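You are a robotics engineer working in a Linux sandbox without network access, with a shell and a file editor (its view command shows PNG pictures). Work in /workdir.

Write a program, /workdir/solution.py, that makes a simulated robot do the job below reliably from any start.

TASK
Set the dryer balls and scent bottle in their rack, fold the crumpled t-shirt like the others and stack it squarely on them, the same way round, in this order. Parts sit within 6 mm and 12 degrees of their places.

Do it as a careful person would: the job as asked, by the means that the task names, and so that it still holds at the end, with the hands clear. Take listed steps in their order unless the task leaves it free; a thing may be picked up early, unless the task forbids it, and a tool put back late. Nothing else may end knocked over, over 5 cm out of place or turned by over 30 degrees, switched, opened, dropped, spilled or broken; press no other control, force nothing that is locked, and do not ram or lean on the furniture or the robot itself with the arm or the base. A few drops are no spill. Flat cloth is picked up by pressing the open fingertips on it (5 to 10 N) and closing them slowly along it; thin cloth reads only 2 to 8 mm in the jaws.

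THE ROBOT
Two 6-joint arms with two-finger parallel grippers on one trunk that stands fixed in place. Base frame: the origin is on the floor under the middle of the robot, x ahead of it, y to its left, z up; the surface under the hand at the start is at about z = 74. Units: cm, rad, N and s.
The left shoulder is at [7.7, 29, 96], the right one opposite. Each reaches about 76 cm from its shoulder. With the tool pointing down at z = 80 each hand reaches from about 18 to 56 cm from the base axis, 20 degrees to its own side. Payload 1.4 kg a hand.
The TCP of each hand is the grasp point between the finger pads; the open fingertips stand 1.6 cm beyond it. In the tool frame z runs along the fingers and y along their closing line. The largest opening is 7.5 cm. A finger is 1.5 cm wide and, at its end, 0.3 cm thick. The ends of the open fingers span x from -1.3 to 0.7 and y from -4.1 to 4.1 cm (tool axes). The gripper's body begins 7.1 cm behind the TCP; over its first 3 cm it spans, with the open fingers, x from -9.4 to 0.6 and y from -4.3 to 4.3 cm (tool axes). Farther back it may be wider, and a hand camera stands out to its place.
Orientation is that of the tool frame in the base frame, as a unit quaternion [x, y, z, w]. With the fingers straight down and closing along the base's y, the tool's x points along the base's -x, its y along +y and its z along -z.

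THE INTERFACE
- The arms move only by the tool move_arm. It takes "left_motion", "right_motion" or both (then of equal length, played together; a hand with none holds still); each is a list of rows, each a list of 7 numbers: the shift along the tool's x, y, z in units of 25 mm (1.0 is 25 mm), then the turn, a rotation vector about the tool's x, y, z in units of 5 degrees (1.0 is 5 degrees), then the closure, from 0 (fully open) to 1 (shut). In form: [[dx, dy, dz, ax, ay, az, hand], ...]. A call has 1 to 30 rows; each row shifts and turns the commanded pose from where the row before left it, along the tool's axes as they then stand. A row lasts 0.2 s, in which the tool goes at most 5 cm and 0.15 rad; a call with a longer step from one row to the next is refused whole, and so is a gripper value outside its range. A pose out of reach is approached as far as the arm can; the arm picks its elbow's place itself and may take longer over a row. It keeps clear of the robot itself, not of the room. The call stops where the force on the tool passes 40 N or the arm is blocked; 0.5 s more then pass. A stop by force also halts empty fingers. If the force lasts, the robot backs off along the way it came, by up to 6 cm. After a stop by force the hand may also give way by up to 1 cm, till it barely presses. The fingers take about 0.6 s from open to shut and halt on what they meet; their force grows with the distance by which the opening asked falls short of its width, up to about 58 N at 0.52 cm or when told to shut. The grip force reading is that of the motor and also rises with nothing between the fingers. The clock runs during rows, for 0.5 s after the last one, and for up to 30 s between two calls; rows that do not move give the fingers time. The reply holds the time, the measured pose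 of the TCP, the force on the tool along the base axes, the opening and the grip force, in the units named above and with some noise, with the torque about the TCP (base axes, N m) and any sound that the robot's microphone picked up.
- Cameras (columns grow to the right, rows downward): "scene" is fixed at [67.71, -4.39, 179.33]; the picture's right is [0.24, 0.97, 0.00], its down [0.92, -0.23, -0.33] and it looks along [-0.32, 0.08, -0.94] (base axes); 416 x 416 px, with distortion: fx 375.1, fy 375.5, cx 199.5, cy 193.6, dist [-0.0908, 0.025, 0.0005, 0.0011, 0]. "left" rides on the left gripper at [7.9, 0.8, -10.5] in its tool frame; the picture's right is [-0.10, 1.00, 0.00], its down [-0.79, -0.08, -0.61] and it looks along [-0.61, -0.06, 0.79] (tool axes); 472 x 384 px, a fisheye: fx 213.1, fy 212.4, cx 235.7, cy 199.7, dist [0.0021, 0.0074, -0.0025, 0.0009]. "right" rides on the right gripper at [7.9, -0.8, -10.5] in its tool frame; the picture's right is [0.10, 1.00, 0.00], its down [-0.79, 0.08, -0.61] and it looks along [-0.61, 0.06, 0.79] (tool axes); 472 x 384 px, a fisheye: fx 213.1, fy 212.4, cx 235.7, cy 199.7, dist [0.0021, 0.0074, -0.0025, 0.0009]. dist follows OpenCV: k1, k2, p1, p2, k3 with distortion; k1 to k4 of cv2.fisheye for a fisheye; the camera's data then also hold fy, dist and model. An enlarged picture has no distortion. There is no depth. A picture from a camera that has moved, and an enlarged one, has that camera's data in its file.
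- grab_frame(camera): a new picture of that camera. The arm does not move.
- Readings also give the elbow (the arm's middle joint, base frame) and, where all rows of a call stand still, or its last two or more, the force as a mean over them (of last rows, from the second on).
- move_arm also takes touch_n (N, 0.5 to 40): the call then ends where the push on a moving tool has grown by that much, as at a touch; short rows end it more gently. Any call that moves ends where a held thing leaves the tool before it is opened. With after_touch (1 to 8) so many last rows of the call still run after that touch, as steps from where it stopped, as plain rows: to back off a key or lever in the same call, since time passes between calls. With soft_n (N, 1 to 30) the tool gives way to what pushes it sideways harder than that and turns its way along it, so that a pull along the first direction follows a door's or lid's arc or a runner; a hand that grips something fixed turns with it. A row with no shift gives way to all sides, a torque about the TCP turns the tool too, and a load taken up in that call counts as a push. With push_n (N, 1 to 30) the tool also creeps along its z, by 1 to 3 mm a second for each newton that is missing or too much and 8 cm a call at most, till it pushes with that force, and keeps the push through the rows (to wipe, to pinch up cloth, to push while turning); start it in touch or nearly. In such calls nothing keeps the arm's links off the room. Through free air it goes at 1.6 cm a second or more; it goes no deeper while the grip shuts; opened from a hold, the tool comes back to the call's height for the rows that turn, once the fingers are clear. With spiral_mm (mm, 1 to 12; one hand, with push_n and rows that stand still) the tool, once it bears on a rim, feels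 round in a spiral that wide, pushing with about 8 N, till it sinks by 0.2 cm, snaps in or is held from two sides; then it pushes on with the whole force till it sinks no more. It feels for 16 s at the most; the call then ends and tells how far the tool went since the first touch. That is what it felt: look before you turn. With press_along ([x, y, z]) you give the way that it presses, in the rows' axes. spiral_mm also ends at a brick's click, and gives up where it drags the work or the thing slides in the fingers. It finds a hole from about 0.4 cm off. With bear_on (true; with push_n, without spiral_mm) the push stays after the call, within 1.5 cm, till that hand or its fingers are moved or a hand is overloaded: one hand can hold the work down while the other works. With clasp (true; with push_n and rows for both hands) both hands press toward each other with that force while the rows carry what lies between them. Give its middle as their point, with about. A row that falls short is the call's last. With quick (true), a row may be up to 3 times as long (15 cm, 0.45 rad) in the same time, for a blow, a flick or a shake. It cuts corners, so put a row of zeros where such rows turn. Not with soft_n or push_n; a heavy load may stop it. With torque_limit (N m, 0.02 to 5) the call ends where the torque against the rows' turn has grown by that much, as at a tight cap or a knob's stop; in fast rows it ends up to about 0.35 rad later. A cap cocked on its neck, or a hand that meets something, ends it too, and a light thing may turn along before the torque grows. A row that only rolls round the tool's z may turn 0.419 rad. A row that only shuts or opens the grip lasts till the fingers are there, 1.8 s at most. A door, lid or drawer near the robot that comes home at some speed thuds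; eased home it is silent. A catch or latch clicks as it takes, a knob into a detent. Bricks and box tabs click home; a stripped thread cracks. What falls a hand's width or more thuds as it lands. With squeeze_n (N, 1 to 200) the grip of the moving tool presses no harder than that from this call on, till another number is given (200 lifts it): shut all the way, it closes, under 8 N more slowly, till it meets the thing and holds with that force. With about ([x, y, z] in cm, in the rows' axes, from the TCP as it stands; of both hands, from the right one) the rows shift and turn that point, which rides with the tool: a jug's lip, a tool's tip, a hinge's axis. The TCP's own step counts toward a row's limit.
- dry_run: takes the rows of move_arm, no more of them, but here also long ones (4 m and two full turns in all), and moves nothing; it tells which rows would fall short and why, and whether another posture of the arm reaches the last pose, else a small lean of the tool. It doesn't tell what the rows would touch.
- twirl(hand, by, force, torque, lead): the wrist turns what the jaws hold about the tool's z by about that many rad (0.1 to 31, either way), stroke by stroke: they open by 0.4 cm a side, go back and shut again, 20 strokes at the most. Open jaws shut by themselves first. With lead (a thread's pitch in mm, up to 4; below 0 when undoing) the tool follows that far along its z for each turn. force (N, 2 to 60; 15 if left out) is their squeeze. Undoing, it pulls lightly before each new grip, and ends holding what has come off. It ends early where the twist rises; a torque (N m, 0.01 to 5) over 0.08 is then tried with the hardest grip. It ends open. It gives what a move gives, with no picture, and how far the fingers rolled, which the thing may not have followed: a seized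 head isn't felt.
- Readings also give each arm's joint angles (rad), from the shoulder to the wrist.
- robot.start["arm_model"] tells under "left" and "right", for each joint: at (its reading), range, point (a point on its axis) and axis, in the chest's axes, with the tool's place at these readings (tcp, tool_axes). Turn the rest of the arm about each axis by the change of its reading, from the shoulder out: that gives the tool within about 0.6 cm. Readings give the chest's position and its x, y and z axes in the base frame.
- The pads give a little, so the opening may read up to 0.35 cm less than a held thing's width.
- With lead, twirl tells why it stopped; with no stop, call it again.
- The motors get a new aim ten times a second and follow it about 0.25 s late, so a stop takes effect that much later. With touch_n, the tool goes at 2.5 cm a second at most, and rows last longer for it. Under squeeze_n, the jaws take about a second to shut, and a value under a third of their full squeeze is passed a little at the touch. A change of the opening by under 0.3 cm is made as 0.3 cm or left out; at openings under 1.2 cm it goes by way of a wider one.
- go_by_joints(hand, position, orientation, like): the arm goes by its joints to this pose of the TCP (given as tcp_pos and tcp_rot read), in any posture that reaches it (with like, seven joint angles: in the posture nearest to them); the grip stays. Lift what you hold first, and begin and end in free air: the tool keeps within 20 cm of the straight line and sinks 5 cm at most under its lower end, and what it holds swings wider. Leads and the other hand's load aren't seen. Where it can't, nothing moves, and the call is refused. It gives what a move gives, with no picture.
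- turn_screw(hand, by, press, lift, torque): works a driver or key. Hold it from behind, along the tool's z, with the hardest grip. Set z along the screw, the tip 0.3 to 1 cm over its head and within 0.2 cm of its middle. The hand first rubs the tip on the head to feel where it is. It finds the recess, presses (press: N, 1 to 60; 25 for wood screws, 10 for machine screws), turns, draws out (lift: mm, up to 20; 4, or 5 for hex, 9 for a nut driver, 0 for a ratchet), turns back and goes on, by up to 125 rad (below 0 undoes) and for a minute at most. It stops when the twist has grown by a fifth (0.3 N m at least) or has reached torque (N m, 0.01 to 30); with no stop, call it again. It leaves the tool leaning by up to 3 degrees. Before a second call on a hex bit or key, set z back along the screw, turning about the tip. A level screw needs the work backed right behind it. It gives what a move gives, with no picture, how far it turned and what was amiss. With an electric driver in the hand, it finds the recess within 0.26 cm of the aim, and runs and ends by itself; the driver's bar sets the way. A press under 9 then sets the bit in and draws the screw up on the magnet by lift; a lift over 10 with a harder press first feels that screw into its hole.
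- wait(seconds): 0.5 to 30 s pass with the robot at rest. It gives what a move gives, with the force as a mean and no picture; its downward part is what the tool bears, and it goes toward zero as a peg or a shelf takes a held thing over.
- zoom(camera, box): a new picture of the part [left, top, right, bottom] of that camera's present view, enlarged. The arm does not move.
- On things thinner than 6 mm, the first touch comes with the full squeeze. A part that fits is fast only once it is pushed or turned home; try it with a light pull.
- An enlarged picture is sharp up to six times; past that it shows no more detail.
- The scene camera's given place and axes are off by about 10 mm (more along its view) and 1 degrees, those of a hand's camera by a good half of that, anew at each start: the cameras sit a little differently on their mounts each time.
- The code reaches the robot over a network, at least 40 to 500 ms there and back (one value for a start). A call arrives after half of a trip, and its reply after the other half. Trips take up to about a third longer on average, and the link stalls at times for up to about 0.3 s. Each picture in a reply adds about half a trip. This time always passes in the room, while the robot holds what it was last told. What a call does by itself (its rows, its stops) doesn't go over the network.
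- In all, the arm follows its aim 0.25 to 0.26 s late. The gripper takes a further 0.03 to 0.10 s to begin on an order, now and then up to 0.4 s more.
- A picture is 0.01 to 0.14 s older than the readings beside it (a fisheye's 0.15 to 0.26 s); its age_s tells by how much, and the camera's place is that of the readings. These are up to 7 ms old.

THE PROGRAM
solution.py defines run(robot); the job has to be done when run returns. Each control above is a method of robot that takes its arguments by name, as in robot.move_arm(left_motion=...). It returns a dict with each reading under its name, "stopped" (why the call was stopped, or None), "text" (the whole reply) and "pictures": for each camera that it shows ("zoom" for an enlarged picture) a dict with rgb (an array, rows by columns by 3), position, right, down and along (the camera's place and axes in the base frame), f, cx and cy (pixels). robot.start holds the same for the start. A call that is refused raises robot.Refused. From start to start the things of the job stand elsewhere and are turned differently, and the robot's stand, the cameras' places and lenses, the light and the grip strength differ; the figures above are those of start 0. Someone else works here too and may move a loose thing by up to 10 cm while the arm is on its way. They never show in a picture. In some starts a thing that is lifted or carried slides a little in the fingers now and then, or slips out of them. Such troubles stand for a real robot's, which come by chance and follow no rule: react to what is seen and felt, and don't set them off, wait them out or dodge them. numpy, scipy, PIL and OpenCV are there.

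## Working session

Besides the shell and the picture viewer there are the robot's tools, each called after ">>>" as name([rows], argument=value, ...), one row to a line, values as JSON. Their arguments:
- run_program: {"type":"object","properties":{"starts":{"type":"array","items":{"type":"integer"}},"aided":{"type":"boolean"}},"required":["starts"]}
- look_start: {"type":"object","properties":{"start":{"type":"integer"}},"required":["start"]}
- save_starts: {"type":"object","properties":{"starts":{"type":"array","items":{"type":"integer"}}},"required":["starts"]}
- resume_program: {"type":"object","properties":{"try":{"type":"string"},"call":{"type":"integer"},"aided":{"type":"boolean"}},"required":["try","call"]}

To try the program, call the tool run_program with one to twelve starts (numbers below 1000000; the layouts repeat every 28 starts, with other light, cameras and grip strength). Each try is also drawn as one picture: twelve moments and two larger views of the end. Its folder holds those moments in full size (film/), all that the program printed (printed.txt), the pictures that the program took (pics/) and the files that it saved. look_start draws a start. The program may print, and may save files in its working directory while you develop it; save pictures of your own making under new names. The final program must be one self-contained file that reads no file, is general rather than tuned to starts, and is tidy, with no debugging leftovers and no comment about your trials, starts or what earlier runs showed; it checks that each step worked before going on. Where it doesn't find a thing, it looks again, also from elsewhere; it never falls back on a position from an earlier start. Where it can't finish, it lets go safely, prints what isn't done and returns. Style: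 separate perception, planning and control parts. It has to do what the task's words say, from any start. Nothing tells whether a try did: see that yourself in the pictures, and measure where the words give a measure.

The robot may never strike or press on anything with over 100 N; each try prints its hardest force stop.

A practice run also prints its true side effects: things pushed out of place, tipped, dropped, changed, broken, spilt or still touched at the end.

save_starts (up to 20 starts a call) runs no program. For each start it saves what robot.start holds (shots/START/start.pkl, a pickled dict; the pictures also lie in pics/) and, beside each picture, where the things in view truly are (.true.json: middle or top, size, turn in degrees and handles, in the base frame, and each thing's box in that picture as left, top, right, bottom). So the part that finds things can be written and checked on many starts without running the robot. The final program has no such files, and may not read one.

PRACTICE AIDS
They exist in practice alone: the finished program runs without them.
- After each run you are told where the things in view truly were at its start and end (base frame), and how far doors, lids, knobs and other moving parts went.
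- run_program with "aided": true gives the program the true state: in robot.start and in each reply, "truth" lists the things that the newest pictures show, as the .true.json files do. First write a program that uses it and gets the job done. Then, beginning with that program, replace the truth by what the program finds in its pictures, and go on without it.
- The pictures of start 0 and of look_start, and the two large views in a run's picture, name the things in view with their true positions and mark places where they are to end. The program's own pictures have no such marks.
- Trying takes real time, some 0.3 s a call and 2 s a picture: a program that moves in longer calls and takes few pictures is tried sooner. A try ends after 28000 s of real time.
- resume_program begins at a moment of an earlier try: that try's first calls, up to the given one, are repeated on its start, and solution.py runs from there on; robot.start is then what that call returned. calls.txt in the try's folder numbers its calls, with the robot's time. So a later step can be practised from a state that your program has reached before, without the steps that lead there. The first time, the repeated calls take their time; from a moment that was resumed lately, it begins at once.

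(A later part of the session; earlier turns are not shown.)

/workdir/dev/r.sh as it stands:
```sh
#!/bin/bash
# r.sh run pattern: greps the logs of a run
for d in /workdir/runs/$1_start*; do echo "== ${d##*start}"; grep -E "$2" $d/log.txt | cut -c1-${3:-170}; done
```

```bash
cd /workdir && cat src/h_fold.py
```

```text
CLOTH_FORCE, CLOTH_THICKNESS = 40.0, (0.1, 1.6)
HEM_WIDTH, SHOULDER_WIDTH, WIDEST_STRIP, FOLDED_LENGTH = 15.8, 16.8, 20.0, 22.3
ROUNDS = 7
HEAP_AREA, HEAP_DIRECTIONS = 450.0, (125.0, 192.0)


class ClothHands:
    """Pinches cloth that the scene camera has shown, carries it and lets it go."""

    def __init__(self, place):
        self.place, self.arms, self.eyes = place, place.arms, place.eyes
        self.offsets, self.held, self.caution = {hand: [] for hand in SIDE}, {}, 0.6

    def offset(self, hand, point):
        """By how much the arm's readings differ from the scene camera's view near a point, as learned at the pinches."""
        known = self.offsets[hand] + [(point + (60.0, 0.0, 0.0), np.zeros(3))]
        weights = [0.7 ** (len(known) - k) / (length((point - spot)[:2]) + 2.0) ** 3 for k, (spot, _) in enumerate(known)]
        return np.average([offset for _, offset in known], axis=0, weights=weights)

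    def plan(self, options, waypoints):
        """The score, the pinches and the paths of the best carry that the robot allows."""
        plans = plan_carries(options, waypoints, self.place.obstacles())
        plans = [plan for plan in plans if len(options) == 1 or min(map(arm_gap, *last(plan).values())) > -2.0]
        for margin, (score, pinches, paths) in itertools.product((self.caution + 0.7, self.caution), plans):
            read = {hand: [shifted(pose, self.offset(hand, pose.pos)) for pose in with_hops(hand, path)] for hand, path in paths.items()}
            if len(pinches) == 1 or self.arms.keep_apart(read, margin):
                if len(pinches) == 2: log('   gap %.1f margin %.1f' % (min(map(arm_gap, *read.values())), margin))  #D
                return score, pinches, paths
        return -math.inf, None, None

    def plan_alone(self, options, waypoints):
        """The pinch of the hand that follows the waypoints better."""
        return max((self.plan({hand: options[hand]}, {hand: waypoints}) for hand in options), key=first)[1]

    def sight(self, hand, shirt, spot):
        """Where a spot of the shirt lies in the arm's readings, told by the shirt's rim in the picture from above."""
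        view, guess = self.eyes.hand(hand), self.offset(hand, spot) * (1, 1, 0)
        rim = shirt.rim[length(shirt.rim - spot[:2]) < 18.0]
        seen, turn, match = register(view, at(rim, CLOTH_Z) + guess, shirt.outward(rim), spot + guess,
                                     np.array([1.3, 1.3, 0.8, 0.06, 0.06, 0.05]), 0.5)
        tip = view.tool.pos + view.tool.rot @ FINGERTIP
        log('   sight', hand, spot[:2], 'guess', guess, 'offset', tip + (seen - tip) @ turn - spot, '%.2f' % match)  #D
        if match < 0.4:
            raise Trouble("the shirt does not lie where it did")
        return tip + (seen - tip) @ turn

    def rehearse(self, shirt, paths, spots):
        """Takes the empty hands to where a carry will end, to learn how their readings differ there, and back."""
        above = {hand: raised(path[0], SAFE_Z - path[0].pos[2]) for hand, path in paths.items()}
        self.arms.travel(above)
        self.arms.move({hand: [raised(path[-1], 3.0)] for hand, path in paths.items()})
        for hand, spot in spots.items():
            with contextlib.suppress(Trouble):
                self.offsets[hand].append((spot, self.sight(hand, shirt, spot) - spot))
        self.arms.move({hand: [pose] for hand, pose in above.items()})

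    def miss(self, hand, shirt, pinch):
        """The way along the table from the fingertips, which bear on it, to the spot that they are to pinch."""
        view = self.eyes.hand(hand)
        tip = view.tool.pos + view.tool.rot @ fingertip(pinch.pose.rot)
        distances = length(shirt.rim - pinch.spot[:2])
        rim = shirt.rim[distances < distances.min() + 5.0]
        seen, _, match = register(view, tip + at(rim - pinch.spot[:2], 0.3), shirt.outward(rim), tip,
                                  np.array([0.9, 0.9, 0.15, 0.04, 0.04, 0.05]), 1.0)
        log('   miss', hand, seen - tip, '%.2f' % match, 'z %.1f' % tip[2])  #D
        return (seen - tip) * (1, 1, 0) * (match > 0.5)

    def tip(self, hand, pinch):
        pose = self.arms.pose(hand)
        return pose.pos + pose.rot @ fingertip(pinch.pose.rot)

    def touch(self, shirt, pinches, aims):
        """Brings the fingertips down on their spots. Mends the aims, which are in the arms' readings, where they miss."""
        arms, hands = self.arms, list(aims)
        for last_try in (False, False, True):
            above = {hand: arms.pose(hand).pos - self.tip(hand, pinches[hand]) + aims[hand] + 2.0 * UP for hand in hands}
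            arms.shift({hand: above[hand] - arms.pose(hand).pos for hand in hands})
            arms.settle(above, 0.35, 2, (1, 1, 0))
            arms.press(hands, 2.0)
            for hand in hands[:]:
                miss = self.miss(hand, shirt, pinches[hand]) if shirt else np.zeros(3)
                tip, spot = self.tip(hand, pinches[hand]), pinches[hand].spot
                self.offsets[hand].append((spot, tip + miss - 0.4 * UP - spot))
                aims[hand] = at(aims[hand] + miss, min(tip[2], aims[hand][2] + 0.5))
                if length(miss) < 0.8 or last_try:
                    hands.remove(hand)
            if not hands:
                return
            self.hover(hands)

    def hover(self, hands):
        self.arms.shift({hand: (4.3 + self.arms.lag(hand)) * UP for hand in hands})

    def pinch(self, shirt, pinches, opening=3.5):
        """Takes hold of the cloth. The shirt's silhouette, if there is one, guides the hands."""
        arms = self.arms
        if not pinches:
            raise Trouble("the hands cannot reach the shirt")
        arms.park([hand for hand in SIDE if hand not in pinches])
        arms.plan_opening(pinches, opening)
        log('  pinch', {h: (p.spot[:2], int(p.yaw), p.tilt, round(float(p.score), 1)) for h, p in pinches.items()})  #D
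        arms.travel({hand: shifted(pinch.pose, self.offset(hand, pinch.spot) + 4.0 * UP) for hand, pinch in pinches.items()})
        aims = {hand: self.sight(hand, shirt, pinch.spot) if shirt else pinch.spot for hand, pinch in pinches.items()}
        self.held = dict(pinches)
        for wider, dip in ((0.5, 0.0), (1.2, 0.07), (None, None)):
            self.touch(shirt, self.held, aims)
            arms.shut(aims, CLOTH_FORCE)
            log('   shut', [arms.opening(h) for h in aims])  #D
            aims = {hand: aim for hand, aim in aims.items() if not self.holds(hand)}
            if not aims or not wider:
                break
            self.hover(aims)
            arms.plan_opening(aims, opening + wider)
            for hand in aims:
                inward = at(-0.6 * unit(pinches[hand].outward), 0.0)
                aims[hand] = aims[hand] + inward
                self.held[hand] = self.held[hand]._replace(spot=self.held[hand].spot + inward)
            arms.move({hand: [Pose(arms.aim[hand].pos + 0.1 * UP, turn_about(at(dip * unit(pinches[hand].outward + 90), 0.0)) @ arms.aim[hand].rot)]
                       for hand in aims})
        self.check()

    def holds(self, hand):
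        return CLOTH_THICKNESS[0] <= self.arms.opening(hand) <= CLOTH_THICKNESS[1]

    def check(self):
        for hand in self.held:
            if not self.holds(hand):
                raise Trouble(f"the {hand} hand holds no cloth")

    def carry(self, waypoints, step=3.0, settle=False):
        paths = {}
        for hand, pinch in self.held.items():
            ahead = [Waypoint(point + self.offset(hand, point), turn, lean) for point, turn, lean in waypoints[hand]]
            paths[hand] = follow(hand, pinch, ahead, np.zeros((0, 4)), NEEDED_EASINGS)[0]
            if paths[hand] is None:
                raise Trouble(f"the {hand} arm cannot carry the shirt there")
        self.arms.move(paths, step)
        if settle:
            self.arms.settle({hand: path[-1].pos for hand, path in paths.items()}, 0.45, 1, (1, 1, 0))
        log('   carried', {h: (self.arms.pose(h).pos - p[-1].pos, self.arms.opening(h)) for h, p in paths.items()})  #D
        self.check()

    def release(self, onward=(0.0, 0.0), opening=2.7):
        """Lets go and rises; moving onward meanwhile lays the pinched edge down."""
        hands, self.held = list(self.held), {}
        if hands:
            self.arms.set_opening(hands, opening)
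            self.arms.shift({hand: at(onward, 5.0) for hand in hands})

    def put_down(self):
        """Ends a carry that went wrong: brings cloth that hangs high back to where it was taken, and lets go."""
        if self.arms.unsure == set(SIDE):
            self.caution = min(self.caution + 0.4, 1.8)
        try:
            if any(self.arms.aim[hand].pos[2] > 84.0 for hand in self.held):
                self.arms.move({hand: [shifted(pinch.pose, self.offset(hand, pinch.spot) + 4.5 * UP)] for hand, pinch in self.held.items()})
        except Trouble as trouble:
            print(f"Putting the shirt down: {trouble}.")
        try:
            self.release()
        except Trouble as trouble:
            print(f"Letting the shirt go: {trouble}.")


class Folding:
    """Spreads the shirt, folds it and stacks it on the pile."""

    def __init__(self, place, racking):
        self.place, self.racking, self.arms, self.eyes, self.hands = place, racking, place.arms, place.eyes, ClothHands(place)
        self.site = self.frame = None
        self.chance, self.leeway, self.mishaps = np.random.default_rng(0), 0.0, 0

    def run(self):
        """Gives what is left undone. A fold that does not come out neat is shaken out and made again."""
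        place = self.place
        place.find_pile()
        self.site = Site(place.table, place.rack, place.pile, self.eyes.scene())
        for count in range(ROUNDS):
            try:
                self.spread(count == 0)
                self.racking.mend()
                self.fold_sides()
                self.attempt("Folding the shirt in half", self.fold_in_half)
                self.square_up(*self.attempt("Stacking the shirt", self.stack))
                return []
            except Spoiled as reason:
                print(f"Folding the shirt anew: {reason}.")
                self.leeway += 0.1
        return ["the shirt is not folded and stacked"]

    def recover(self, name, trouble):
        print(f"{name}: {trouble}.")
        self.mishaps += 1
        self.hands.put_down()

    def attempt(self, name, step, *arguments):
        self.mishaps = 0
        for _ in range(3):
            try:
                return step(*arguments)
            except Trouble as trouble:
                self.recover(name, trouble)
        raise Spoiled(name.lower() + " did not work")

    def options(self, hand, spot, outward, slack):
        """The pinches at a spot on the table. After mishaps, chance has a say in which is best."""
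        options = pinch_options(hand, at(spot, TABLE_Z), outward, slack, self.place.obstacles())
        return [option._replace(score=option.score + self.chance.normal(0.0, 0.08 * min(self.mishaps, 3))) for option in options]

    def edge_options(self, hand, shirt, near, inside, slack):
        """The pinches that take the shirt's rim near a place, so far inside it."""
        rim = shirt.nearest(near + self.chance.normal(0.0, 0.6 * min(self.mishaps, 3), 2))
        spot = rim - inside * shirt.outward(rim)
        return self.options(hand, spot, angle_of(shirt.outward(rim)), slack) if spot[0] > self.place.table.near + 1.2 else []

    # Spreading

    def spread(self, heaped):
        """Lays the shirt out flat and face down, with the collar toward the robot."""
        lays, self.mishaps = [], 0
        for count in range(20):
            mark('spread', self)  #D
            try:
                shirt = self.place.look_at_shirt()
                collar, body = find_neck(shirt)
                if collar and not shirt.face_up:
                    self.frame = body_frame(shirt, collar)
                    if lies_flat(shirt, self.frame, 0.9 + 0.04 * count) and self.site.suits(self.frame):
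                        return
                self.lay_anew(shirt, collar, body, lays, heaped and count < 3)
                self.mishaps = 0
            except Trouble as trouble:
                self.recover("Spreading the shirt", trouble)
        raise Spoiled("it could not be spread out")

    def lay_anew(self, shirt, collar, body, lays, heaped):
        """Lays the shirt down by the best hold that it offers, and notes which; no hold is tried on and on."""
        if collar and not shirt.face_up and lays[-4:] != ["shoulders"] * 4:
            lays.append("shoulders")
            if self.lay_by_shoulders(shirt, collar):
                return
            lays.pop()
        if heaped and shirt.area < HEAP_AREA:
            return self.open_heap(shirt)
        body = collar or body
        face_down, face_up = body_holds(shirt, body) if body else ([], [])
        if self.shake_out_by_any(shirt, face_down, lays):
            return
        neck_at_right = body and not shirt.face_up and abs(wrap(body.heading - 95.0)) < 35.0
        if (neck_at_right and "reversal" not in lays[-2:]) or len(lays) % 9 == 8:
            lays.append("reversal")
            if self.reverse(shirt):
                return
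        if not self.shake_out_by_any(shirt, face_up + corner_holds(shirt, self.chance), lays):
            self.fetch(shirt)

    def shake_out_by_any(self, shirt, holds, lays):
        for hold in holds:
            if hold.name == "corners" or lays[-4:].count(hold.name) < 2:
                lays.append(hold.name)
                if self.shake_out(shirt, hold):
                    return True
                lays.pop()
        return False

    def open_heap(self, shirt):
        """Shakes a heap out by its corners on the near side. If the hands cannot take both, draws the left one out first."""
        corners = shirt.corners()
        hold = Hold("heap", corners[[(corners @ unit(direction)).argmax() for direction in HEAP_DIRECTIONS]], LAY_AWAY)
        if not self.shake_out(shirt, hold) and not any(self.tug(shirt, hold.spots[0], 8.0 * unit(way)) for way in (100, 130, 70)):
            raise Trouble("the hands cannot reach the heap")

    def fetch(self, shirt):
        """Drags a shirt that two hands cannot take toward the middle of the free table."""
        way = self.site.middle - shirt.centre + self.chance.normal(0.0, 3.0, 2)
        corners = sorted(shirt.corners(), key=lambda corner: -corner @ way)
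        if not any(self.tug(shirt, corner, way * (1.0 + 6.0 / length(way))) for corner in corners):
            raise Trouble("the hands cannot reach the shirt")

    def tug(self, shirt, corner, way):
        """Draws a corner along the table. Gives whether an arm can do so."""
        log('  tug', way)  #D
        return self.lead(shirt, corner, [Waypoint(at(corner + share * way, TABLE_Z + 2.0), 0.0, None) for share in (0.1, 0.5, 1.0)])

    def reverse(self, shirt):
        """Brings the shirt's right end over to the left, where both hands reach it. Gives whether an arm can do so."""
        log('  reversal')  #D
        end = self.site.for_lay[LAY_AWAY][0].world((-19.0, 17.0))
        return any(self.lead(shirt, corner, reversal_waypoints(corner, end)) for corner in sorted(shirt.corners(), key=last)[:3])

    def lead(self, shirt, corner, waypoints):
        """Leads a corner through the waypoints with either hand. Gives whether an arm can do so."""
        pinches = self.hands.plan_alone({hand: self.edge_options(hand, shirt, corner, 0.9, 50) for hand in SIDE}, waypoints)
        if pinches:
            self.hands.pinch(shirt, pinches, 3.0)
            self.hands.carry({hand: waypoints for hand in pinches})
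            self.hands.release(unit(angle_of(waypoints[-1].point - waypoints[-2].point)), 3.0)
        return bool(pinches)

    def plan_lay(self, options, goals, lay, width=None):
        """The pinches and the goal of the first lay that the arms can make."""
        if all(options.values()):
            start, apart = bar_frame({hand: options[hand][0].spot for hand in SIDE})
            for goal in goals * int(abs(wrap(start.heading)) < 115):
                stations = hoist_stations(start, goal, lay) + lay_stations(goal, lay)
                widths = [apart] * len(HOIST) + [max(apart, width or apart)] * len(lay)
                waypoints = {hand: [bar_waypoints([station], wide, start.heading)[hand][0] for station, wide in zip(stations, widths)]
                             for hand in SIDE}
                pinches = self.hands.plan(options, waypoints)[1]
                if pinches:
                    return pinches, goal
        return None, None

    def shake_out(self, shirt, hold):
        """Lifts the shirt by a hold, draws the hands apart and lays it down away from the robot. Gives whether the arms can do so."""
        if not 10.0 < length(hold.spots[0] - hold.spots[1]) < 42.0:
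            return False
        hands, widest = self.hands, SHAKE_WIDTH if hold.lay == LAY_AWAY else 2 * BODY_HALF + 1.0
        options = {hand: self.edge_options(hand, shirt, spot, 0.9, 50) for hand, spot in zip(SIDE, hold.spots)}
        pinches, goal = self.plan_lay(options, self.site.for_lay[hold.lay][:3], hold.lay, widest)
        if pinches is None:
            return False
        log('  hold', hold.name, 'long' if hold.lay != LAY_AWAY else 'short')  #D
        hands.pinch(shirt, pinches, 3.0)
        start, width = bar_frame({hand: pinch.spot for hand, pinch in pinches.items()})
        hoist = hoist_stations(start, goal, hold.lay)
        hands.carry(bar_waypoints(hoist, width, start.heading), 4.0)
        while width < widest:
            before, step = self.span(), min(7.0, widest - width)
            hands.carry(bar_waypoints(hoist[-1:], width + step, start.heading))
            if self.span() - before < step - 2.2:
                width = self.span() - 1.0
                log('   taut at', width)  #D
                break
            width += step
        hands.carry(bar_waypoints(lay_stations(goal, hold.lay), width, start.heading), 4.0)
        hands.release(opening=3.0)
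        return True

    def span(self):
        return length(self.arms.pose("left").pos - self.arms.pose("right").pos)

    def lay_by_shoulders(self, shirt, collar):
        """Lays the shirt down by its shoulders, which leaves it face down. Gives whether the arms can do so."""
        for reach in SHOULDER_REACHES:
            log('  shoulder lay', reach)  #D
            spots = shoulder_spots(shirt, collar, reach)
            options = {hand: self.edge_options(hand, shirt, spot, 0.5, 30) for hand, spot in zip(SIDE, spots)}
            if length(spots[0] - spots[1]) > 20.0 and self.lay_toward(shirt, options, shoulder_lay(reach)):
                return True
        return False

    def lay_toward(self, shirt, options, lay):
        """Lifts the shirt and lays it down toward the robot, so that it trails flat behind the hands."""
        hands = self.hands
        pinches, goal = self.plan_lay(options, self.site.for_folding, lay)
        if pinches is None:
            return False
        hands.pinch(shirt, pinches)
        start, width = bar_frame({hand: pinch.spot for hand, pinch in pinches.items()})
        hands.carry(bar_waypoints(hoist_stations(start, goal, lay), width + 0.5, start.heading), 4.0)
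        hands.carry(bar_waypoints(lay_stations(goal, lay), width + 0.5, start.heading))
        hands.release(-3.0 * unit(goal.heading), 3.0)
        return True

    # Folding

    def look(self):
        shirt = self.place.look_at_shirt()
        self.frame = follow_neck(shirt, self.frame)
        log('strip', self.frame.origin, *np.array([shirt.sides(self.frame, a) for a in (5, 11, 17, 23, 29, 35, 41)]).T, ts())  #D
        ahead = self.frame.local(shirt.rim)[:, 0]
        if abs(ahead.min()) > 3.5 or abs(ahead.max() - SHIRT_LENGTH - 1.5) > 4.0:
            raise Spoiled("it does not lie stretched out")
        return shirt

    def fold_flap(self, shirt, grip, flat, width, stations, lift, drop):
        """Turns the cloth at the place grip over, so that the shirt gets this width at the stations along its axis.

        The hand goes toward the mirror image of flat, which is where that place would lie on a smooth shirt.
        It stops short, and goes on by what the scene camera shows of the crease. Gives whether a hand can do so."""
        frame, hands, side = self.frame, self.hands, np.sign(grip[1])
        other = np.mean([abs(shirt.sides(frame, ahead)[int(side < 0)]) for ahead in stations])
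        crease = side * (width / 2 + np.clip(width / 2 + 0.7 - other, -0.7, 0.7) * (other < width / 2 + 3.0))
        held = np.array([flat[0], 2 * crease - flat[1] + 1.2 * side])
        waypoints = flap_waypoints(frame.world(grip), frame.world(held), lift, drop)
        height = waypoints[-1].point[2]
        options = {hand: self.options(hand, frame.world(grip), frame.heading + 90 * side, 30) for hand in SIDE}
        pinches = hands.plan_alone(options, waypoints + [Waypoint(at(frame.world(held - (0.0, 3.0 * side)), height), 0.0, None)])
        if pinches is None:
            return False
        hands.pinch(shirt, pinches)
        for _ in range(4):
            hands.carry({hand: waypoints for hand in pinches}, 2.0, settle=True)
            view = self.eyes.zoom(frame.world((np.mean(stations), crease)), 16.0)
            points = find_crease(view, frame, stations, side)
            log('   crease %.1f' % crease, 'held', held, points[:, 0].astype(int), points[:, 1])  #D
            pull = crease_pull(points, held, crease) if len(points) else np.array([0.0, 2 * crease - flat[1] - held[1]])
            if abs(pull[0]) < 1.2 and pull[1] * side > -0.6:
                break
            held = np.clip(held + pull, (flat[0] - 3.5, -7.0), (flat[0] + 2.5, 7.0))
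            waypoints = [Waypoint(at(frame.world(held), height), 0.0, None)]
        hands.release(-1.0 * side * frame.axes[1])
        return True

    def fold_hem_corner(self, side):
        shirt = self.look()
        for ahead in shirt.end(self.frame, side * 12.0) - np.array([6.0, 7.5, 9.5, 11.5]):
            grip = (ahead, shirt.sides(self.frame, ahead)[int(side > 0)] - side)
            if self.fold_flap(shirt, grip, grip, HEM_WIDTH, ahead + np.arange(-3.0, 3.1, 1.5), 4.5, 1.2):
                return
        raise Trouble("the hands cannot reach the hem")

    def fold_sleeve(self, side):
        shirt = self.look()
        rim = self.frame.local(shirt.rim)
        grip = rim[side * rim[:, 1] > (side * rim[:, 1]).max() - 1.0].mean(axis=0) - (0.0, 0.6 * side)
        if not self.fold_flap(shirt, grip, stretched_sleeve(grip), SHOULDER_WIDTH, np.arange(6.0, 21.0, 2.0), 7.0, 1.5):
            raise Trouble("the hands cannot reach the sleeve")

    def tidy_strip(self):
        """Folds in what still sticks out at the sides. Gives the strip."""
        for last_look in (False, False, False, True):
            shirt = self.look()
            self.frame = body_frame(shirt, self.frame)
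            rim = self.frame.local(shirt.rim)
            log('   width %.1f %.1f' % (rim[:, 1].min(), rim[:, 1].max()))  #D
            if np.ptp(rim[:, 1]) < WIDEST_STRIP + self.leeway:
                return shirt
            side = np.sign(rim[np.abs(rim[:, 1]).argmax(), 1])
            tip = rim[side * rim[:, 1] > (side * rim[:, 1]).max() - 0.5]
            tip = tip[len(tip) // 2] - (0.0, 0.6 * side)
            stations = np.clip(tip[0], 8.0, SHIRT_LENGTH - 4.0) + np.arange(-3.0, 3.1, 1.5)
            if last_look or not self.fold_flap(shirt, tip, tip, SHOULDER_WIDTH, stations, 4.5, 1.5):
                raise Spoiled("it is too wide")

    def fold_sides(self):
        mark('sides', self)  #D
        for step, side in itertools.product((self.fold_hem_corner, self.fold_sleeve), (1, -1)):
            self.attempt("Folding a side in", step, side)

    def fold_in_half(self):
        """Lifts the neck, which draws the hem nearer, and lays it just beyond the hem."""
        mark('half', self)  #D
        hands, shirt, frame = self.hands, self.tidy_strip(), self.frame
        strip = np.mean([shirt.end(frame, across) for across in (-6.0, 0.0, 6.0)])
        for wider in (0.0, 0.6, 1.2):
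            grips = neck_grips(shirt, frame, wider)
            options = {hand: self.options(hand, frame.world(grips[hand]), frame.heading + 180 - 10 * side, 20) for hand, side in SIDE.items()}
            waypoints = neck_waypoints(frame, grips, NECK_LIFT + half_fold_stations(strip - 12.0))
            _, pinches, paths = hands.plan(options, waypoints)
            log('   half', frame.origin, '%.1f strip %.1f' % (frame.heading, strip), np.array(list(grips.values())).ravel())  #D
            if pinches:
                hands.rehearse(shirt, paths, {hand: at(waypoints[hand][-1].point, TABLE_Z) for hand in SIDE})
                break
        hands.pinch(shirt, pinches)
        hands.carry(neck_waypoints(frame, grips, NECK_LIFT))
        middle = frame.world((22.0, 0.0))
        lying = find_shirt(self.eyes.zoom(middle, 24.0), middle, 26.0, self.place.pile)
        if lying is None:
            raise Trouble("the hem is not seen")
        hem = np.mean([lying.end(frame, across) for across in (-6.0, 0.0, 6.0)])
        aside = np.mean([lying.sides(frame, hem - back) for back in (3.0, 5.0, 7.0)])
        log('   hem %.1f aside %.1f' % (hem, aside), ts())  #D
        frame = Frame(frame.world((0.0, np.clip(aside, -2.0, 2.0) + NECK_SLIDE)), frame.heading)
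        beyond = np.clip(2 * FOLDED_LENGTH - strip - 3.0, 0.0, 2.5)
        hands.carry(neck_waypoints(frame, grips, half_fold_stations(hem + beyond)), settle=True)
        hands.release(2.0 * unit(frame.heading), 2.3)
        self.frame = Frame(frame.world((hem - 9.0, 0.0)), frame.heading)

    # Stacking

    def stack(self):
        mark('stack', self)  #D
        place, hands = self.place, self.hands
        shirt = place.look_at_shirt()
        package, size = find_package(shirt, self.frame.heading)
        faults = [fault for fault, excess in package_faults(shirt, package, size).items() if excess > self.leeway]
        log('package', package.origin, '%.1f' % package.heading, 'size', size, 'fill %.2f' % (shirt.area / size.prod()), ts())  #D
        if faults:
            raise Spoiled(", ".join(faults))
        if not place.look_at_pile(17.0):
            place.find_pile()
        bare = place.overlook_pile()
        rim = package.local(shirt.rim)
        grip = rim[(rim @ (1.0, 1.0)).argmin()] + (1.5, 1.5)
        log('   grip', grip)  #D
        waypoints = {"right": square_drag(package, grip, place.pile)}
        options = self.options("right", package.world(grip), package.heading + angle_of(grip), 10)
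        hands.pinch(shirt, hands.plan({"right": options}, waypoints)[1], 4.5)
        hands.offsets["right"].append((at(place.pile.origin, TABLE_Z), np.zeros(3)))
        hands.carry(waypoints, settle=True)
        self.arms.shift({"right": -1.0 * UP})
        hands.release(opening=3.7)
        mark('stacked', self)  #D
        return bare, size, package.local(shirt.print_centre)

    def square_up(self, bare, size, duck):
        """Draws the shirt on the pile into its place if it lies beside it; failing that, takes it off again.

        bare is a view of the pile without it; size and the place of the print are those that it had on the table."""
        for last_look in (False, False, True):
            shift, fault = stack_fault(bare, self.place.overlook_pile(), self.place.pile, size, duck)
            log('over', shift, '%.1f' % fault, te())  #D
            if fault < self.leeway:
                return
            if last_look or not 1.0 < length(shift) < 7.0:
                break
            way = -shift / length(shift)
            grip = shift + way / np.abs(way / (size / 2 - 1.8)).max()
            with contextlib.suppress(Spoiled):
                self.attempt("Squaring the shirt", self.draw_on_pile, grip, [at(self.place.pile.world(grip - shift + 0.5 * way), PILE_Z + 2.5)])
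        corner = np.clip(shift, -4.0, 4.0) + (size / 2 - 3.0) * (-1, 1)
        aside, middle = self.place.pile.world(corner + (0.0, 14.0)), self.site.middle + (0.0, 10.0)
        self.attempt("Taking the shirt off the pile", self.draw_on_pile, corner, [at(aside, PILE_Z + 7.0), at(middle, PILE_Z), at(middle, CLOTH_Z + 2.0)])
        raise Spoiled("it did not lie square on the pile")

    def draw_on_pile(self, grip, points):
        """Pinches the shirt on the pile at a place of the pile's frame, and draws it through the points."""
        pile, hands = self.place.pile, self.hands
        spot = at(pile.world(grip), PILE_Z + 1.0)
        options = pinch_options("right", spot, pile.heading + angle_of(grip), 50, np.zeros((0, 4)), 0.0)
        waypoints = {"right": [Waypoint(point, 0.0, None) for point in [spot + 1.5 * UP] + points]}
        hands.pinch(None, hands.plan({"right": options}, waypoints)[1])
        hands.carry(waypoints, settle=True)
        hands.release(opening=3.5)
```

```bash
cd /workdir && python dev/judge.py 061/2 061/5 061/8 061/10 061/12 061/16 061/21; dev/r.sh 061 "over \[|overhangs|package|  width|half |hem " 220
```

```text
== 10
240 302.8    flat? hem [40.1 41.3 42.8 43.6 42.9] sides [-1.9 -2.2 -2.8 -3.7 -3.5 -4.5 -3.8 -4.7] area 1174 [ 1.2  1.2 -0.7  1.4  0.2]
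258 336.5    flat? hem [39.9 39.5 40.6 43.1 42.9] sides [-0.8 -0.6 -0.5 -0.5 -1.7 -0.9 -1.6 -1.1] area 1246 [ 1.2  1.5 -0.2  0.5  0.6]
277 373.0    flat? hem [43.2 42.9 43.7 44.5 45. ] sides [0.5 0.7 0.6 0.8 0.8 0.5 0.2 0.2] area 1436 [ 0.7  0.5  0.3 -0.1 -0.1]
353 481.4    width -8.6 9.0
354 481.4    half [29.1 -5.7] 0.7 strip 42.9 [ 1.9  6.8  0.8 -5.9]
374 510.9    width -8.7 9.0
375 510.9    half [28.9 -5.8] 0.9 strip 43.0 [ 2.   6.8  0.8 -6. ]
392 536.2    hem 28.7 aside 1.5 TRUE c [38.8 -3.1 80.1] open 0.33 neck [28.1 -5.7 93. ] top 94.4 wall 1282
398 547.7 package [51.4 -2.8] -1.1 size [23. 19.] fill 0.88 TRUE c [49.5 -1.5 75.9] open 0.25 neck [61.3 -2.1 75.6] top 80.1 wall 1336
429 593.3    overhangs [-0.4  0.5  1.  -0. ] edges [-10.8  -9.1  10.9   9. ]
429 593.3 over [ 1.  -1.7] -0.8 ON PILE centre [-0.9 -0.4] neck [11.4 -0.9] corners [-9.  -8.6 10.2 -7.4  9.9  9.  -9.4  8.4] hem [ 3.8 -2.6  5.1 -4.7]
== 11
205 318.1    flat? hem [38.1 40.8 42.  43.3 40.9] sides [-1.7 -1.4 -2.3 -3.2 -2.5 -4.8 -2.5 -4.5] area 1170 [ 1.7  2.  -0.5  1.5  0.2]
224 355.6    flat? hem [43.4 43.3 42.8 42.3 44.1] sides [0.6 0.6 0.6 0.7 0.6 0.5 0.3 0.3] area 1400 [ 0.6  0.5  0.3 -0.1 -0.1]
295 464.1    width -9.6 9.6
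296 464.1    half [26.4 -7.6] 2.0 strip 42.5 [ 1.5  6.9  2.1 -7.2]
322 503.2    hem 28.2 aside 1.7 TRUE c [34.1 -6.8 80.1] open 0.34 neck [23.  -8.3 92.8] top 94.8 wall 1164
331 522.2 package [45.8 -4.9] 4.5 size [23.2 22.1] fill 0.80 TRUE c [43.5 -4.9 75.6] open 0.27 neck [54.6 -2.8 74.5] top 79.1 wall 1270
459 801.9    flat? hem [29.6 34.3 34.3 35.2 35.8] sides [ -3.3  -1.7  -6.8  -0.9 -11.7  -1.8  -3.6  -1.6] area 932 [ 2.1  5.2 -0.3  3.5  0.5]
649 1196.6    flat? hem [42.9 42.8 42.4 42.  41.6] sides [0.9 0.5 1.1 0.9 1.  1.2 0.7 0.8] area 1351 [ 0.4  0.7  0.5 -0.1  0.8]
== 12
347 521.0    flat? hem [35.8 41.7 40.8 38.5 35. ] sides [-1.  -1.4 -2.7  0.5 -5.9 -6.3 -3.4  0.5] area 1098 [2.3 3.2 0.2 1.9 0. ]
368 560.4    flat? hem [41.5 41.8 41.7 41.5 41.2] sides [-0.2 -0.2 -0.4 -0.1 -0.6  0.5 -1.   0.7] area 1244 [0.2 0.9 0.3 0.3 1. ]
453 682.8    width -9.1 9.6
454 682.8    half [31.4 -5.2] 2.3 strip 40.7 [ 2.1  6.3  1.7 -7.1]
479 715.6    hem 28.1 aside 1.0 TRUE c [41.1 -3.4 80.5] open 0.31 neck [30.7 -4.1 92.8] top 94.1 wall 1786
486 728.5 package [53.4 -4.2] -2.7 size [22.4 20. ] fill 0.85 TRUE c [51.7 -3.1 75.8] open 0.25 neck [64.1 -2.6 75.5] top 79.4 wall 1830
514 771.6    overhangs [0.5 0.6 0.4 1.9] edges [-10.9  -9.2  11.    9. ]
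514 771.6 over [-0.2  0.2] -0.2 ON PILE centre [-0.9  1.4] neck [11.1  2. ] corners [-8.6 -8.6 11.3 -2.2 10.4  9.4 -8.7  6.3] hem [-0.   7.1  6.8 -1.6]
== 13
517 697.1   hold hem long
820 1202.8   hold hem long
== 15
216 371.0    flat? hem [37.2 39.2 41.1 42.9 42.4] sides [-1.9 -1.8 -2.4 -3.5 -3.3 -5.  -2.7 -4.4] area 1164 [ 1.9  2.3 -0.7  1.5  0.2]
233 412.1    flat? hem [43.5 43.6 43.4 42.9 42.9] sides [0.8 0.7 0.8 0.7 0.6 0.8 0.5 0.6] area 1390 [ 0.2  0.2  0.3 -0.1  0.4]
302 524.0    width -9.0 7.7
303 524.0    half [ 33.9 -24.3] 14.9 strip 42.7 [ 0.6  5.8  1.6 -7.2]
339 582.2    hem 30.2 aside -1.3 TRUE c [ 44.6 -21.7  80. ] open 0.34 neck [ 32.9 -24.6  92.1] top 93.6 wall 1273
346 597.0 package [ 56.6 -20.1] 9.4 size [24.1 17.9] fill 0.89 TRUE c [ 55.9 -19.8  75.7] open 0.26 neck [ 68.2 -16.5  74.2] top 79.1 wall 1338
418 732.7   hold hem long
497 896.5   hold hem long
597 1098.5    flat? hem [42.2 42.3 42.4 44.4 45.1] sides [-5.2 -2.8 -4.2 -3.9 -3.9 -4.9 -3.6 -5.2] area 900 [ 1.   0.6 -1.1  1.6  1.6]
== 16
215 330.9    flat? hem [45.9 45.  44.3 43.7 42.8] sides [-1.7 -1.4 -2.5 -3.1 -3.1 -4.3 -4.1 -5. ] area 1221 [ 1.   0.9 -0.5  1.5  0.5]
241 374.9    flat? hem [43.2 43.  42.7 42.3 41.2] sides [0.4 0.9 0.9 1.  1.  0.9 1.  0.5] area 1354 [ 0.7  0.8  0.4 -0.1  0.5]
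307 469.3    width -8.8 8.5
308 469.3    half [ 33.6 -24. ] 11.6 strip 42.1 [ 1.1  6.5  1.  -6.7]
344 519.3    hem 30.3 aside -0.3 TRUE c [ 44.2 -22.   79.9] open 0.34 neck [ 33.  -25.7  92. ] top 93.4 wall 1164
351 533.5 package [ 56.7 -19.5] 9.1 size [22.9 18. ] fill 0.89 TRUE c [ 55.1 -19.6  75.8] open 0.24 neck [ 67.2 -17.7  74.4] top 78.9 wall 1235
370 571.3    overhangs [ 0.5 -0.4  0.2  0.9] edges [-10.8  -9.1  11.1   9.1]
370 571.3 over [0.3 0.6] -1.2 ON PILE centre [-1.5  1.2] neck [10.6  0.1] corners [-11.1  -5.6   9.4  -5.9  10.5   8.2 -10.1   9. ] hem [-0.9  8.2  0.3 -6.3]
== 2
197 283.8    flat? hem [38.1 39.5 41.  42.6 42. ] sides [-1.3 -1.1 -2.  -2.8 -2.5 -4.5 -2.4 -4.2] area 1175 [ 1.5  2.  -0.4  1.4  0.2]
215 318.1    flat? hem [44.5 44.3 43.9 43.4 43.5] sides [ 0.8  0.9  1.   1.   0.8  0.6  0.5 -0.3] area 1401 [0.3 0.4 0.4 0.1 0.5]
278 404.5    width -8.6 8.9
279 404.5    half [ 29.5 -25. ] 17.5 strip 44.4 [ 1.6  7.1  1.2 -6.8]
304 441.8    hem 30.5 aside 1.8 TRUE c [ 39.1 -19.5  79.6] open 0.34 neck [ 29.6 -25.   93.4] top 94.0 wall 1004
311 454.5 package [ 50.7 -16.9] 9.5 size [23.1 18.5] fill 0.90 TRUE c [ 49.6 -15.4  75.6] open 0.25 neck [ 61.2 -12.8  74.4] top 79.1 wall 1065
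332 491.7    overhangs [ 1.9  0.3 -0.7  0.1] edges [-10.8  -9.1  11.    9. ]
332 491.7 over [-0.9  0.2] -0.2 ON PILE centre [-2.5  0.4] neck [9.1 0.5] corners [  9.4  -4.1   8.7   8.6 -12.3   8.5 -11.9  -6.8] hem [ 5.   1.2  5.8 -0.1]
== 21
187 276.4    flat? hem [44.1 43.9 43.8 43.5 43.1] sides [-2.  -2.1 -2.8 -3.7 -4.1 -4.9 -4.9 -5.5] area 1228 [ 0.3  0.2 -0.8  1.7  0.3]
215 324.4    flat? hem [44.  43.9 43.6 43.5 43.9] sides [ 0.8  0.6  0.8  0.7  0.5  0.5 -0.1  0.6] area 1416 [0.2 0.2 0.3 0.  0.5]
288 439.4    width -8.4 8.2
289 439.4    half [33.2 -0.6] 0.3 strip 42.3 [ 1.1  6.2  1.  -6.7]
315 480.2    hem 30.1 aside -1.4 TRUE c [43.7 -1.2 80.3] open 0.33 neck [32.1  0.5 93.4] top 94.1 wall 1075
322 497.6 package [56.5 -1.3] 5.8 size [23.2 18.8] fill 0.90 TRUE c [55.3 -1.4 75.6] open 0.26 neck [66.9  0.5 74.2] top 78.4 wall 1184
341 536.3    overhangs [0.7 1.2 0.7 0.3] edges [-10.6  -9.2  11.3   9.3]
341 536.3 over [ 0.7 -0.1] -0.9 ON PILE centre [-1.  -1.1] neck [10.6 -1.7] corners [-10.6  -7.6   8.4  -9.8  10.4   6.   -8.5   9.9] hem [ 5.4 -2.9  3.  -4.5]
== 25
190 308.4    flat? hem [40.3 41.3 42.2 43.  42.1] sides [-2.5 -2.2 -3.2 -3.9 -3.9 -5.1 -4.  -5.3] area 1151 [ 0.9  1.2 -0.8  1.6  0.4]
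207 343.0    flat? hem [42.  42.1 41.8 42.  43.5] sides [ 0.6  0.3  1.   0.4 -0.3  0.4  0.   0.1] area 1348 [0.6 0.6 0.4 0.1 0.5]
275 442.7    width -7.6 9.0
276 442.7    half [26.4 -1.1] -0.1 strip 41.3 [ 0.5  5.7  0.8 -5.8]
334 517.2    width -8.3 9.0
335 517.2    half [23.9 -1.1] -0.3 strip 41.7 [ 0.4  5.6  2.2 -6.6]
375 576.4    width -7.6 9.0
376 576.4    half [24.1 -0.8] -0.7 strip 41.4 [ 0.2  5.6  1.3 -5.7]
411 621.2    hem 28.0 aside 1.1 TRUE c [34.1 -0.6 80.5] open 0.30 neck [22.1 -0.8 92.3] top 94.3 wall 1569
420 636.7 package [44.7  0.4] -0.2 size [22.2 16.6] fill 0.88 TRUE c [44.5 -0.2 76. ] open 0.21 neck [55.   0.5 74.3] top 78.7 wall 1624
486 749.5   hold hem long
661 1082.8    flat? hem [43.5 43.1 42.6 42.2 41.9] sides [-0.4 -0.8 -1.2 -1.1 -2.1 -1.9 -2.3 -3.5] area 1236 [ 0.5  0.6 -0.2  1.1  0.9]
732 1193.9    width -9.1 8.4
732 1193.9    half [ 42.5 -28.6] 73.5 strip 40.0 [ 0.5  6.2  1.6 -6.8]
742 1193.9    half [ 42.5 -28.6] 73.5 strip 40.0 [ 1.2  6.8  1.8 -7.4]
799 1270.1    width -9.2 8.6
799 1270.1    half [ 42.2 -29.4] 73.5 strip 40.8 [ 0.9  6.4  2.  -6.5]
800 1270.1    half [ 42.2 -29.4] 73.5 strip 40.8 [ 1.2  7.   2.1 -7.1]
== 27
198 293.0    flat? hem [45.9 45.2 44.5 43.9 43.5] sides [-1.7 -1.1 -2.2 -2.8 -3.1 -3.9 -4.3 -4.9] area 1237 [ 0.8  0.9 -0.4  1.5  0.3]
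216 326.6    flat? hem [43.1 43.4 43.7 43.7 43.9] sides [0.8 1.1 0.7 1.  0.7 0.6 1.2 0. ] area 1409 [ 0.2  0.1  0.5 -0.   0.3]
294 427.9    width -8.6 8.3
295 427.9    half [ 27.1 -17.3] 4.0 strip 42.6 [ 1.4  6.5  1.1 -6.9]
579 911.3    flat? hem [42.2 41.9 41.5 40.9 39.7] sides [-1.  -1.5 -1.3  0.1 -2.2  1.  -2.2  1.2] area 1157 [0.8 1.4 0.5 0.7 0.9]
747 1209.5    flat? hem [31.6 35.5 38.9 36.7 30.5] sides [-2.3 -1.7 -4.6 -6.  -9.6 -9.8 -3.  -3. ] area 1005 [ 2.8  4.8 -0.7  3.   0.1]
764 1243.8    flat? hem [44.3 44.2 44.3 44.3 44.2] sides [0.8 1.  0.9 0.8 0.8 0.9 0.7 0.9] area 1471 [ 0.   0.3  0.4 -0.2  0.3]
== 5
305 489.9    flat? hem [40.  41.  42.3 43.5 43.3] sides [-1.5 -0.5 -2.1 -2.4 -2.8 -4.5 -2.9 -4.7] area 1233 [ 1.2  1.3 -0.2  1.4  0.4]
323 529.0    flat? hem [42.8 43.6 43.5 43.1 43.3] sides [0.7 0.6 0.6 0.5 0.5 0.5 0.4 0.8] area 1362 [ 0.3  0.3  0.3 -0.1  0.3]
392 631.6    width -9.5 8.8
393 631.6    half [ 32.2 -34.9] 30.0 strip 42.1 [ 1.4  6.5  1.  -6.6]
410 659.7    hem 29.9 aside 0.3 TRUE c [ 41.  -28.2  79.2] open 0.34 neck [ 31.3 -33.5  92.7] top 93.6 wall 1229
417 672.8 package [ 50.1 -23.4] 34.5 size [22.9 19.7] fill 0.87 TRUE c [ 48.4 -23.   75.7] open 0.25 neck [ 58.5 -15.6  75.2] top 79.0 wall 1290
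437 711.4    overhangs [ 0.5  2.6  0.7 -0.4] edges [-11.   -9.2  11.    9. ]
437 711.4 over [ 0.9 -0.7] 0.5 ON PILE centre [-1.8 -1.6] neck [10.2 -3.5] corners [  8.6  -8.7   8.9   4.8  -9.4   7.6 -11.3  -8.9] hem [  7.8  -4.2   0.4 -11.5]
451 738.3    overhangs [ 2.   1.2 -1.   0.6] edges [-11.   -9.2  11.    9. ]
451 738.3 over [9. 9.] 6.9 ON PILE centre [-3.4 -0.2] neck [ 8.6 -1.8] corners [  6.1  -8.1   7.    6.4 -10.8   8.6 -12.8  -8. ] hem [  6.1  -2.7  -0.8 -10.3]
== 8
212 312.1    flat? hem [38.5 40.  41.8 43.  43.3] sides [-1.9 -1.8 -2.6 -3.6 -3.5 -4.8 -3.5 -4.7] area 1159 [ 1.6  1.9 -0.7  1.5  0.4]
232 348.8    flat? hem [43.2 42.8 42.6 41.7 41.5] sides [ 0.7  0.3  0.5  0.3  0.2  0.4 -0.1  0.3] area 1344 [0.6 0.7 0.3 0.  0.4]
308 452.4    width -8.5 8.0
309 452.4    half [ 29.4 -16.5] 12.6 strip 41.3 [ 0.8  6.   0.6 -6. ]
347 505.5    hem 29.5 aside 0.6 TRUE c [ 39.  -12.7  80.1] open 0.34 neck [ 25.7 -16.5  92.3] top 93.6 wall 1230
353 517.4 package [ 51.1 -11.1] 5.1 size [21.8 17.6] fill 0.89 TRUE c [50.5 -9.7 75.7] open 0.23 neck [61.1 -9.5 76.6] top 78.9 wall 1299
371 553.3    overhangs [ 0.3 -0.4 -0.  -0.5] edges [-10.8  -9.3  11.1   9.2]
371 553.3 over [0.2 0.2] -1.6 ON PILE centre [-0.7 -0.3] neck [ 9.4 -1.3] corners [-9.8 -7.2  9.7 -8.  10.4  5.5 -9.3  8.2] hem [ 5.6  1.6  6.4 -1.7]
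```

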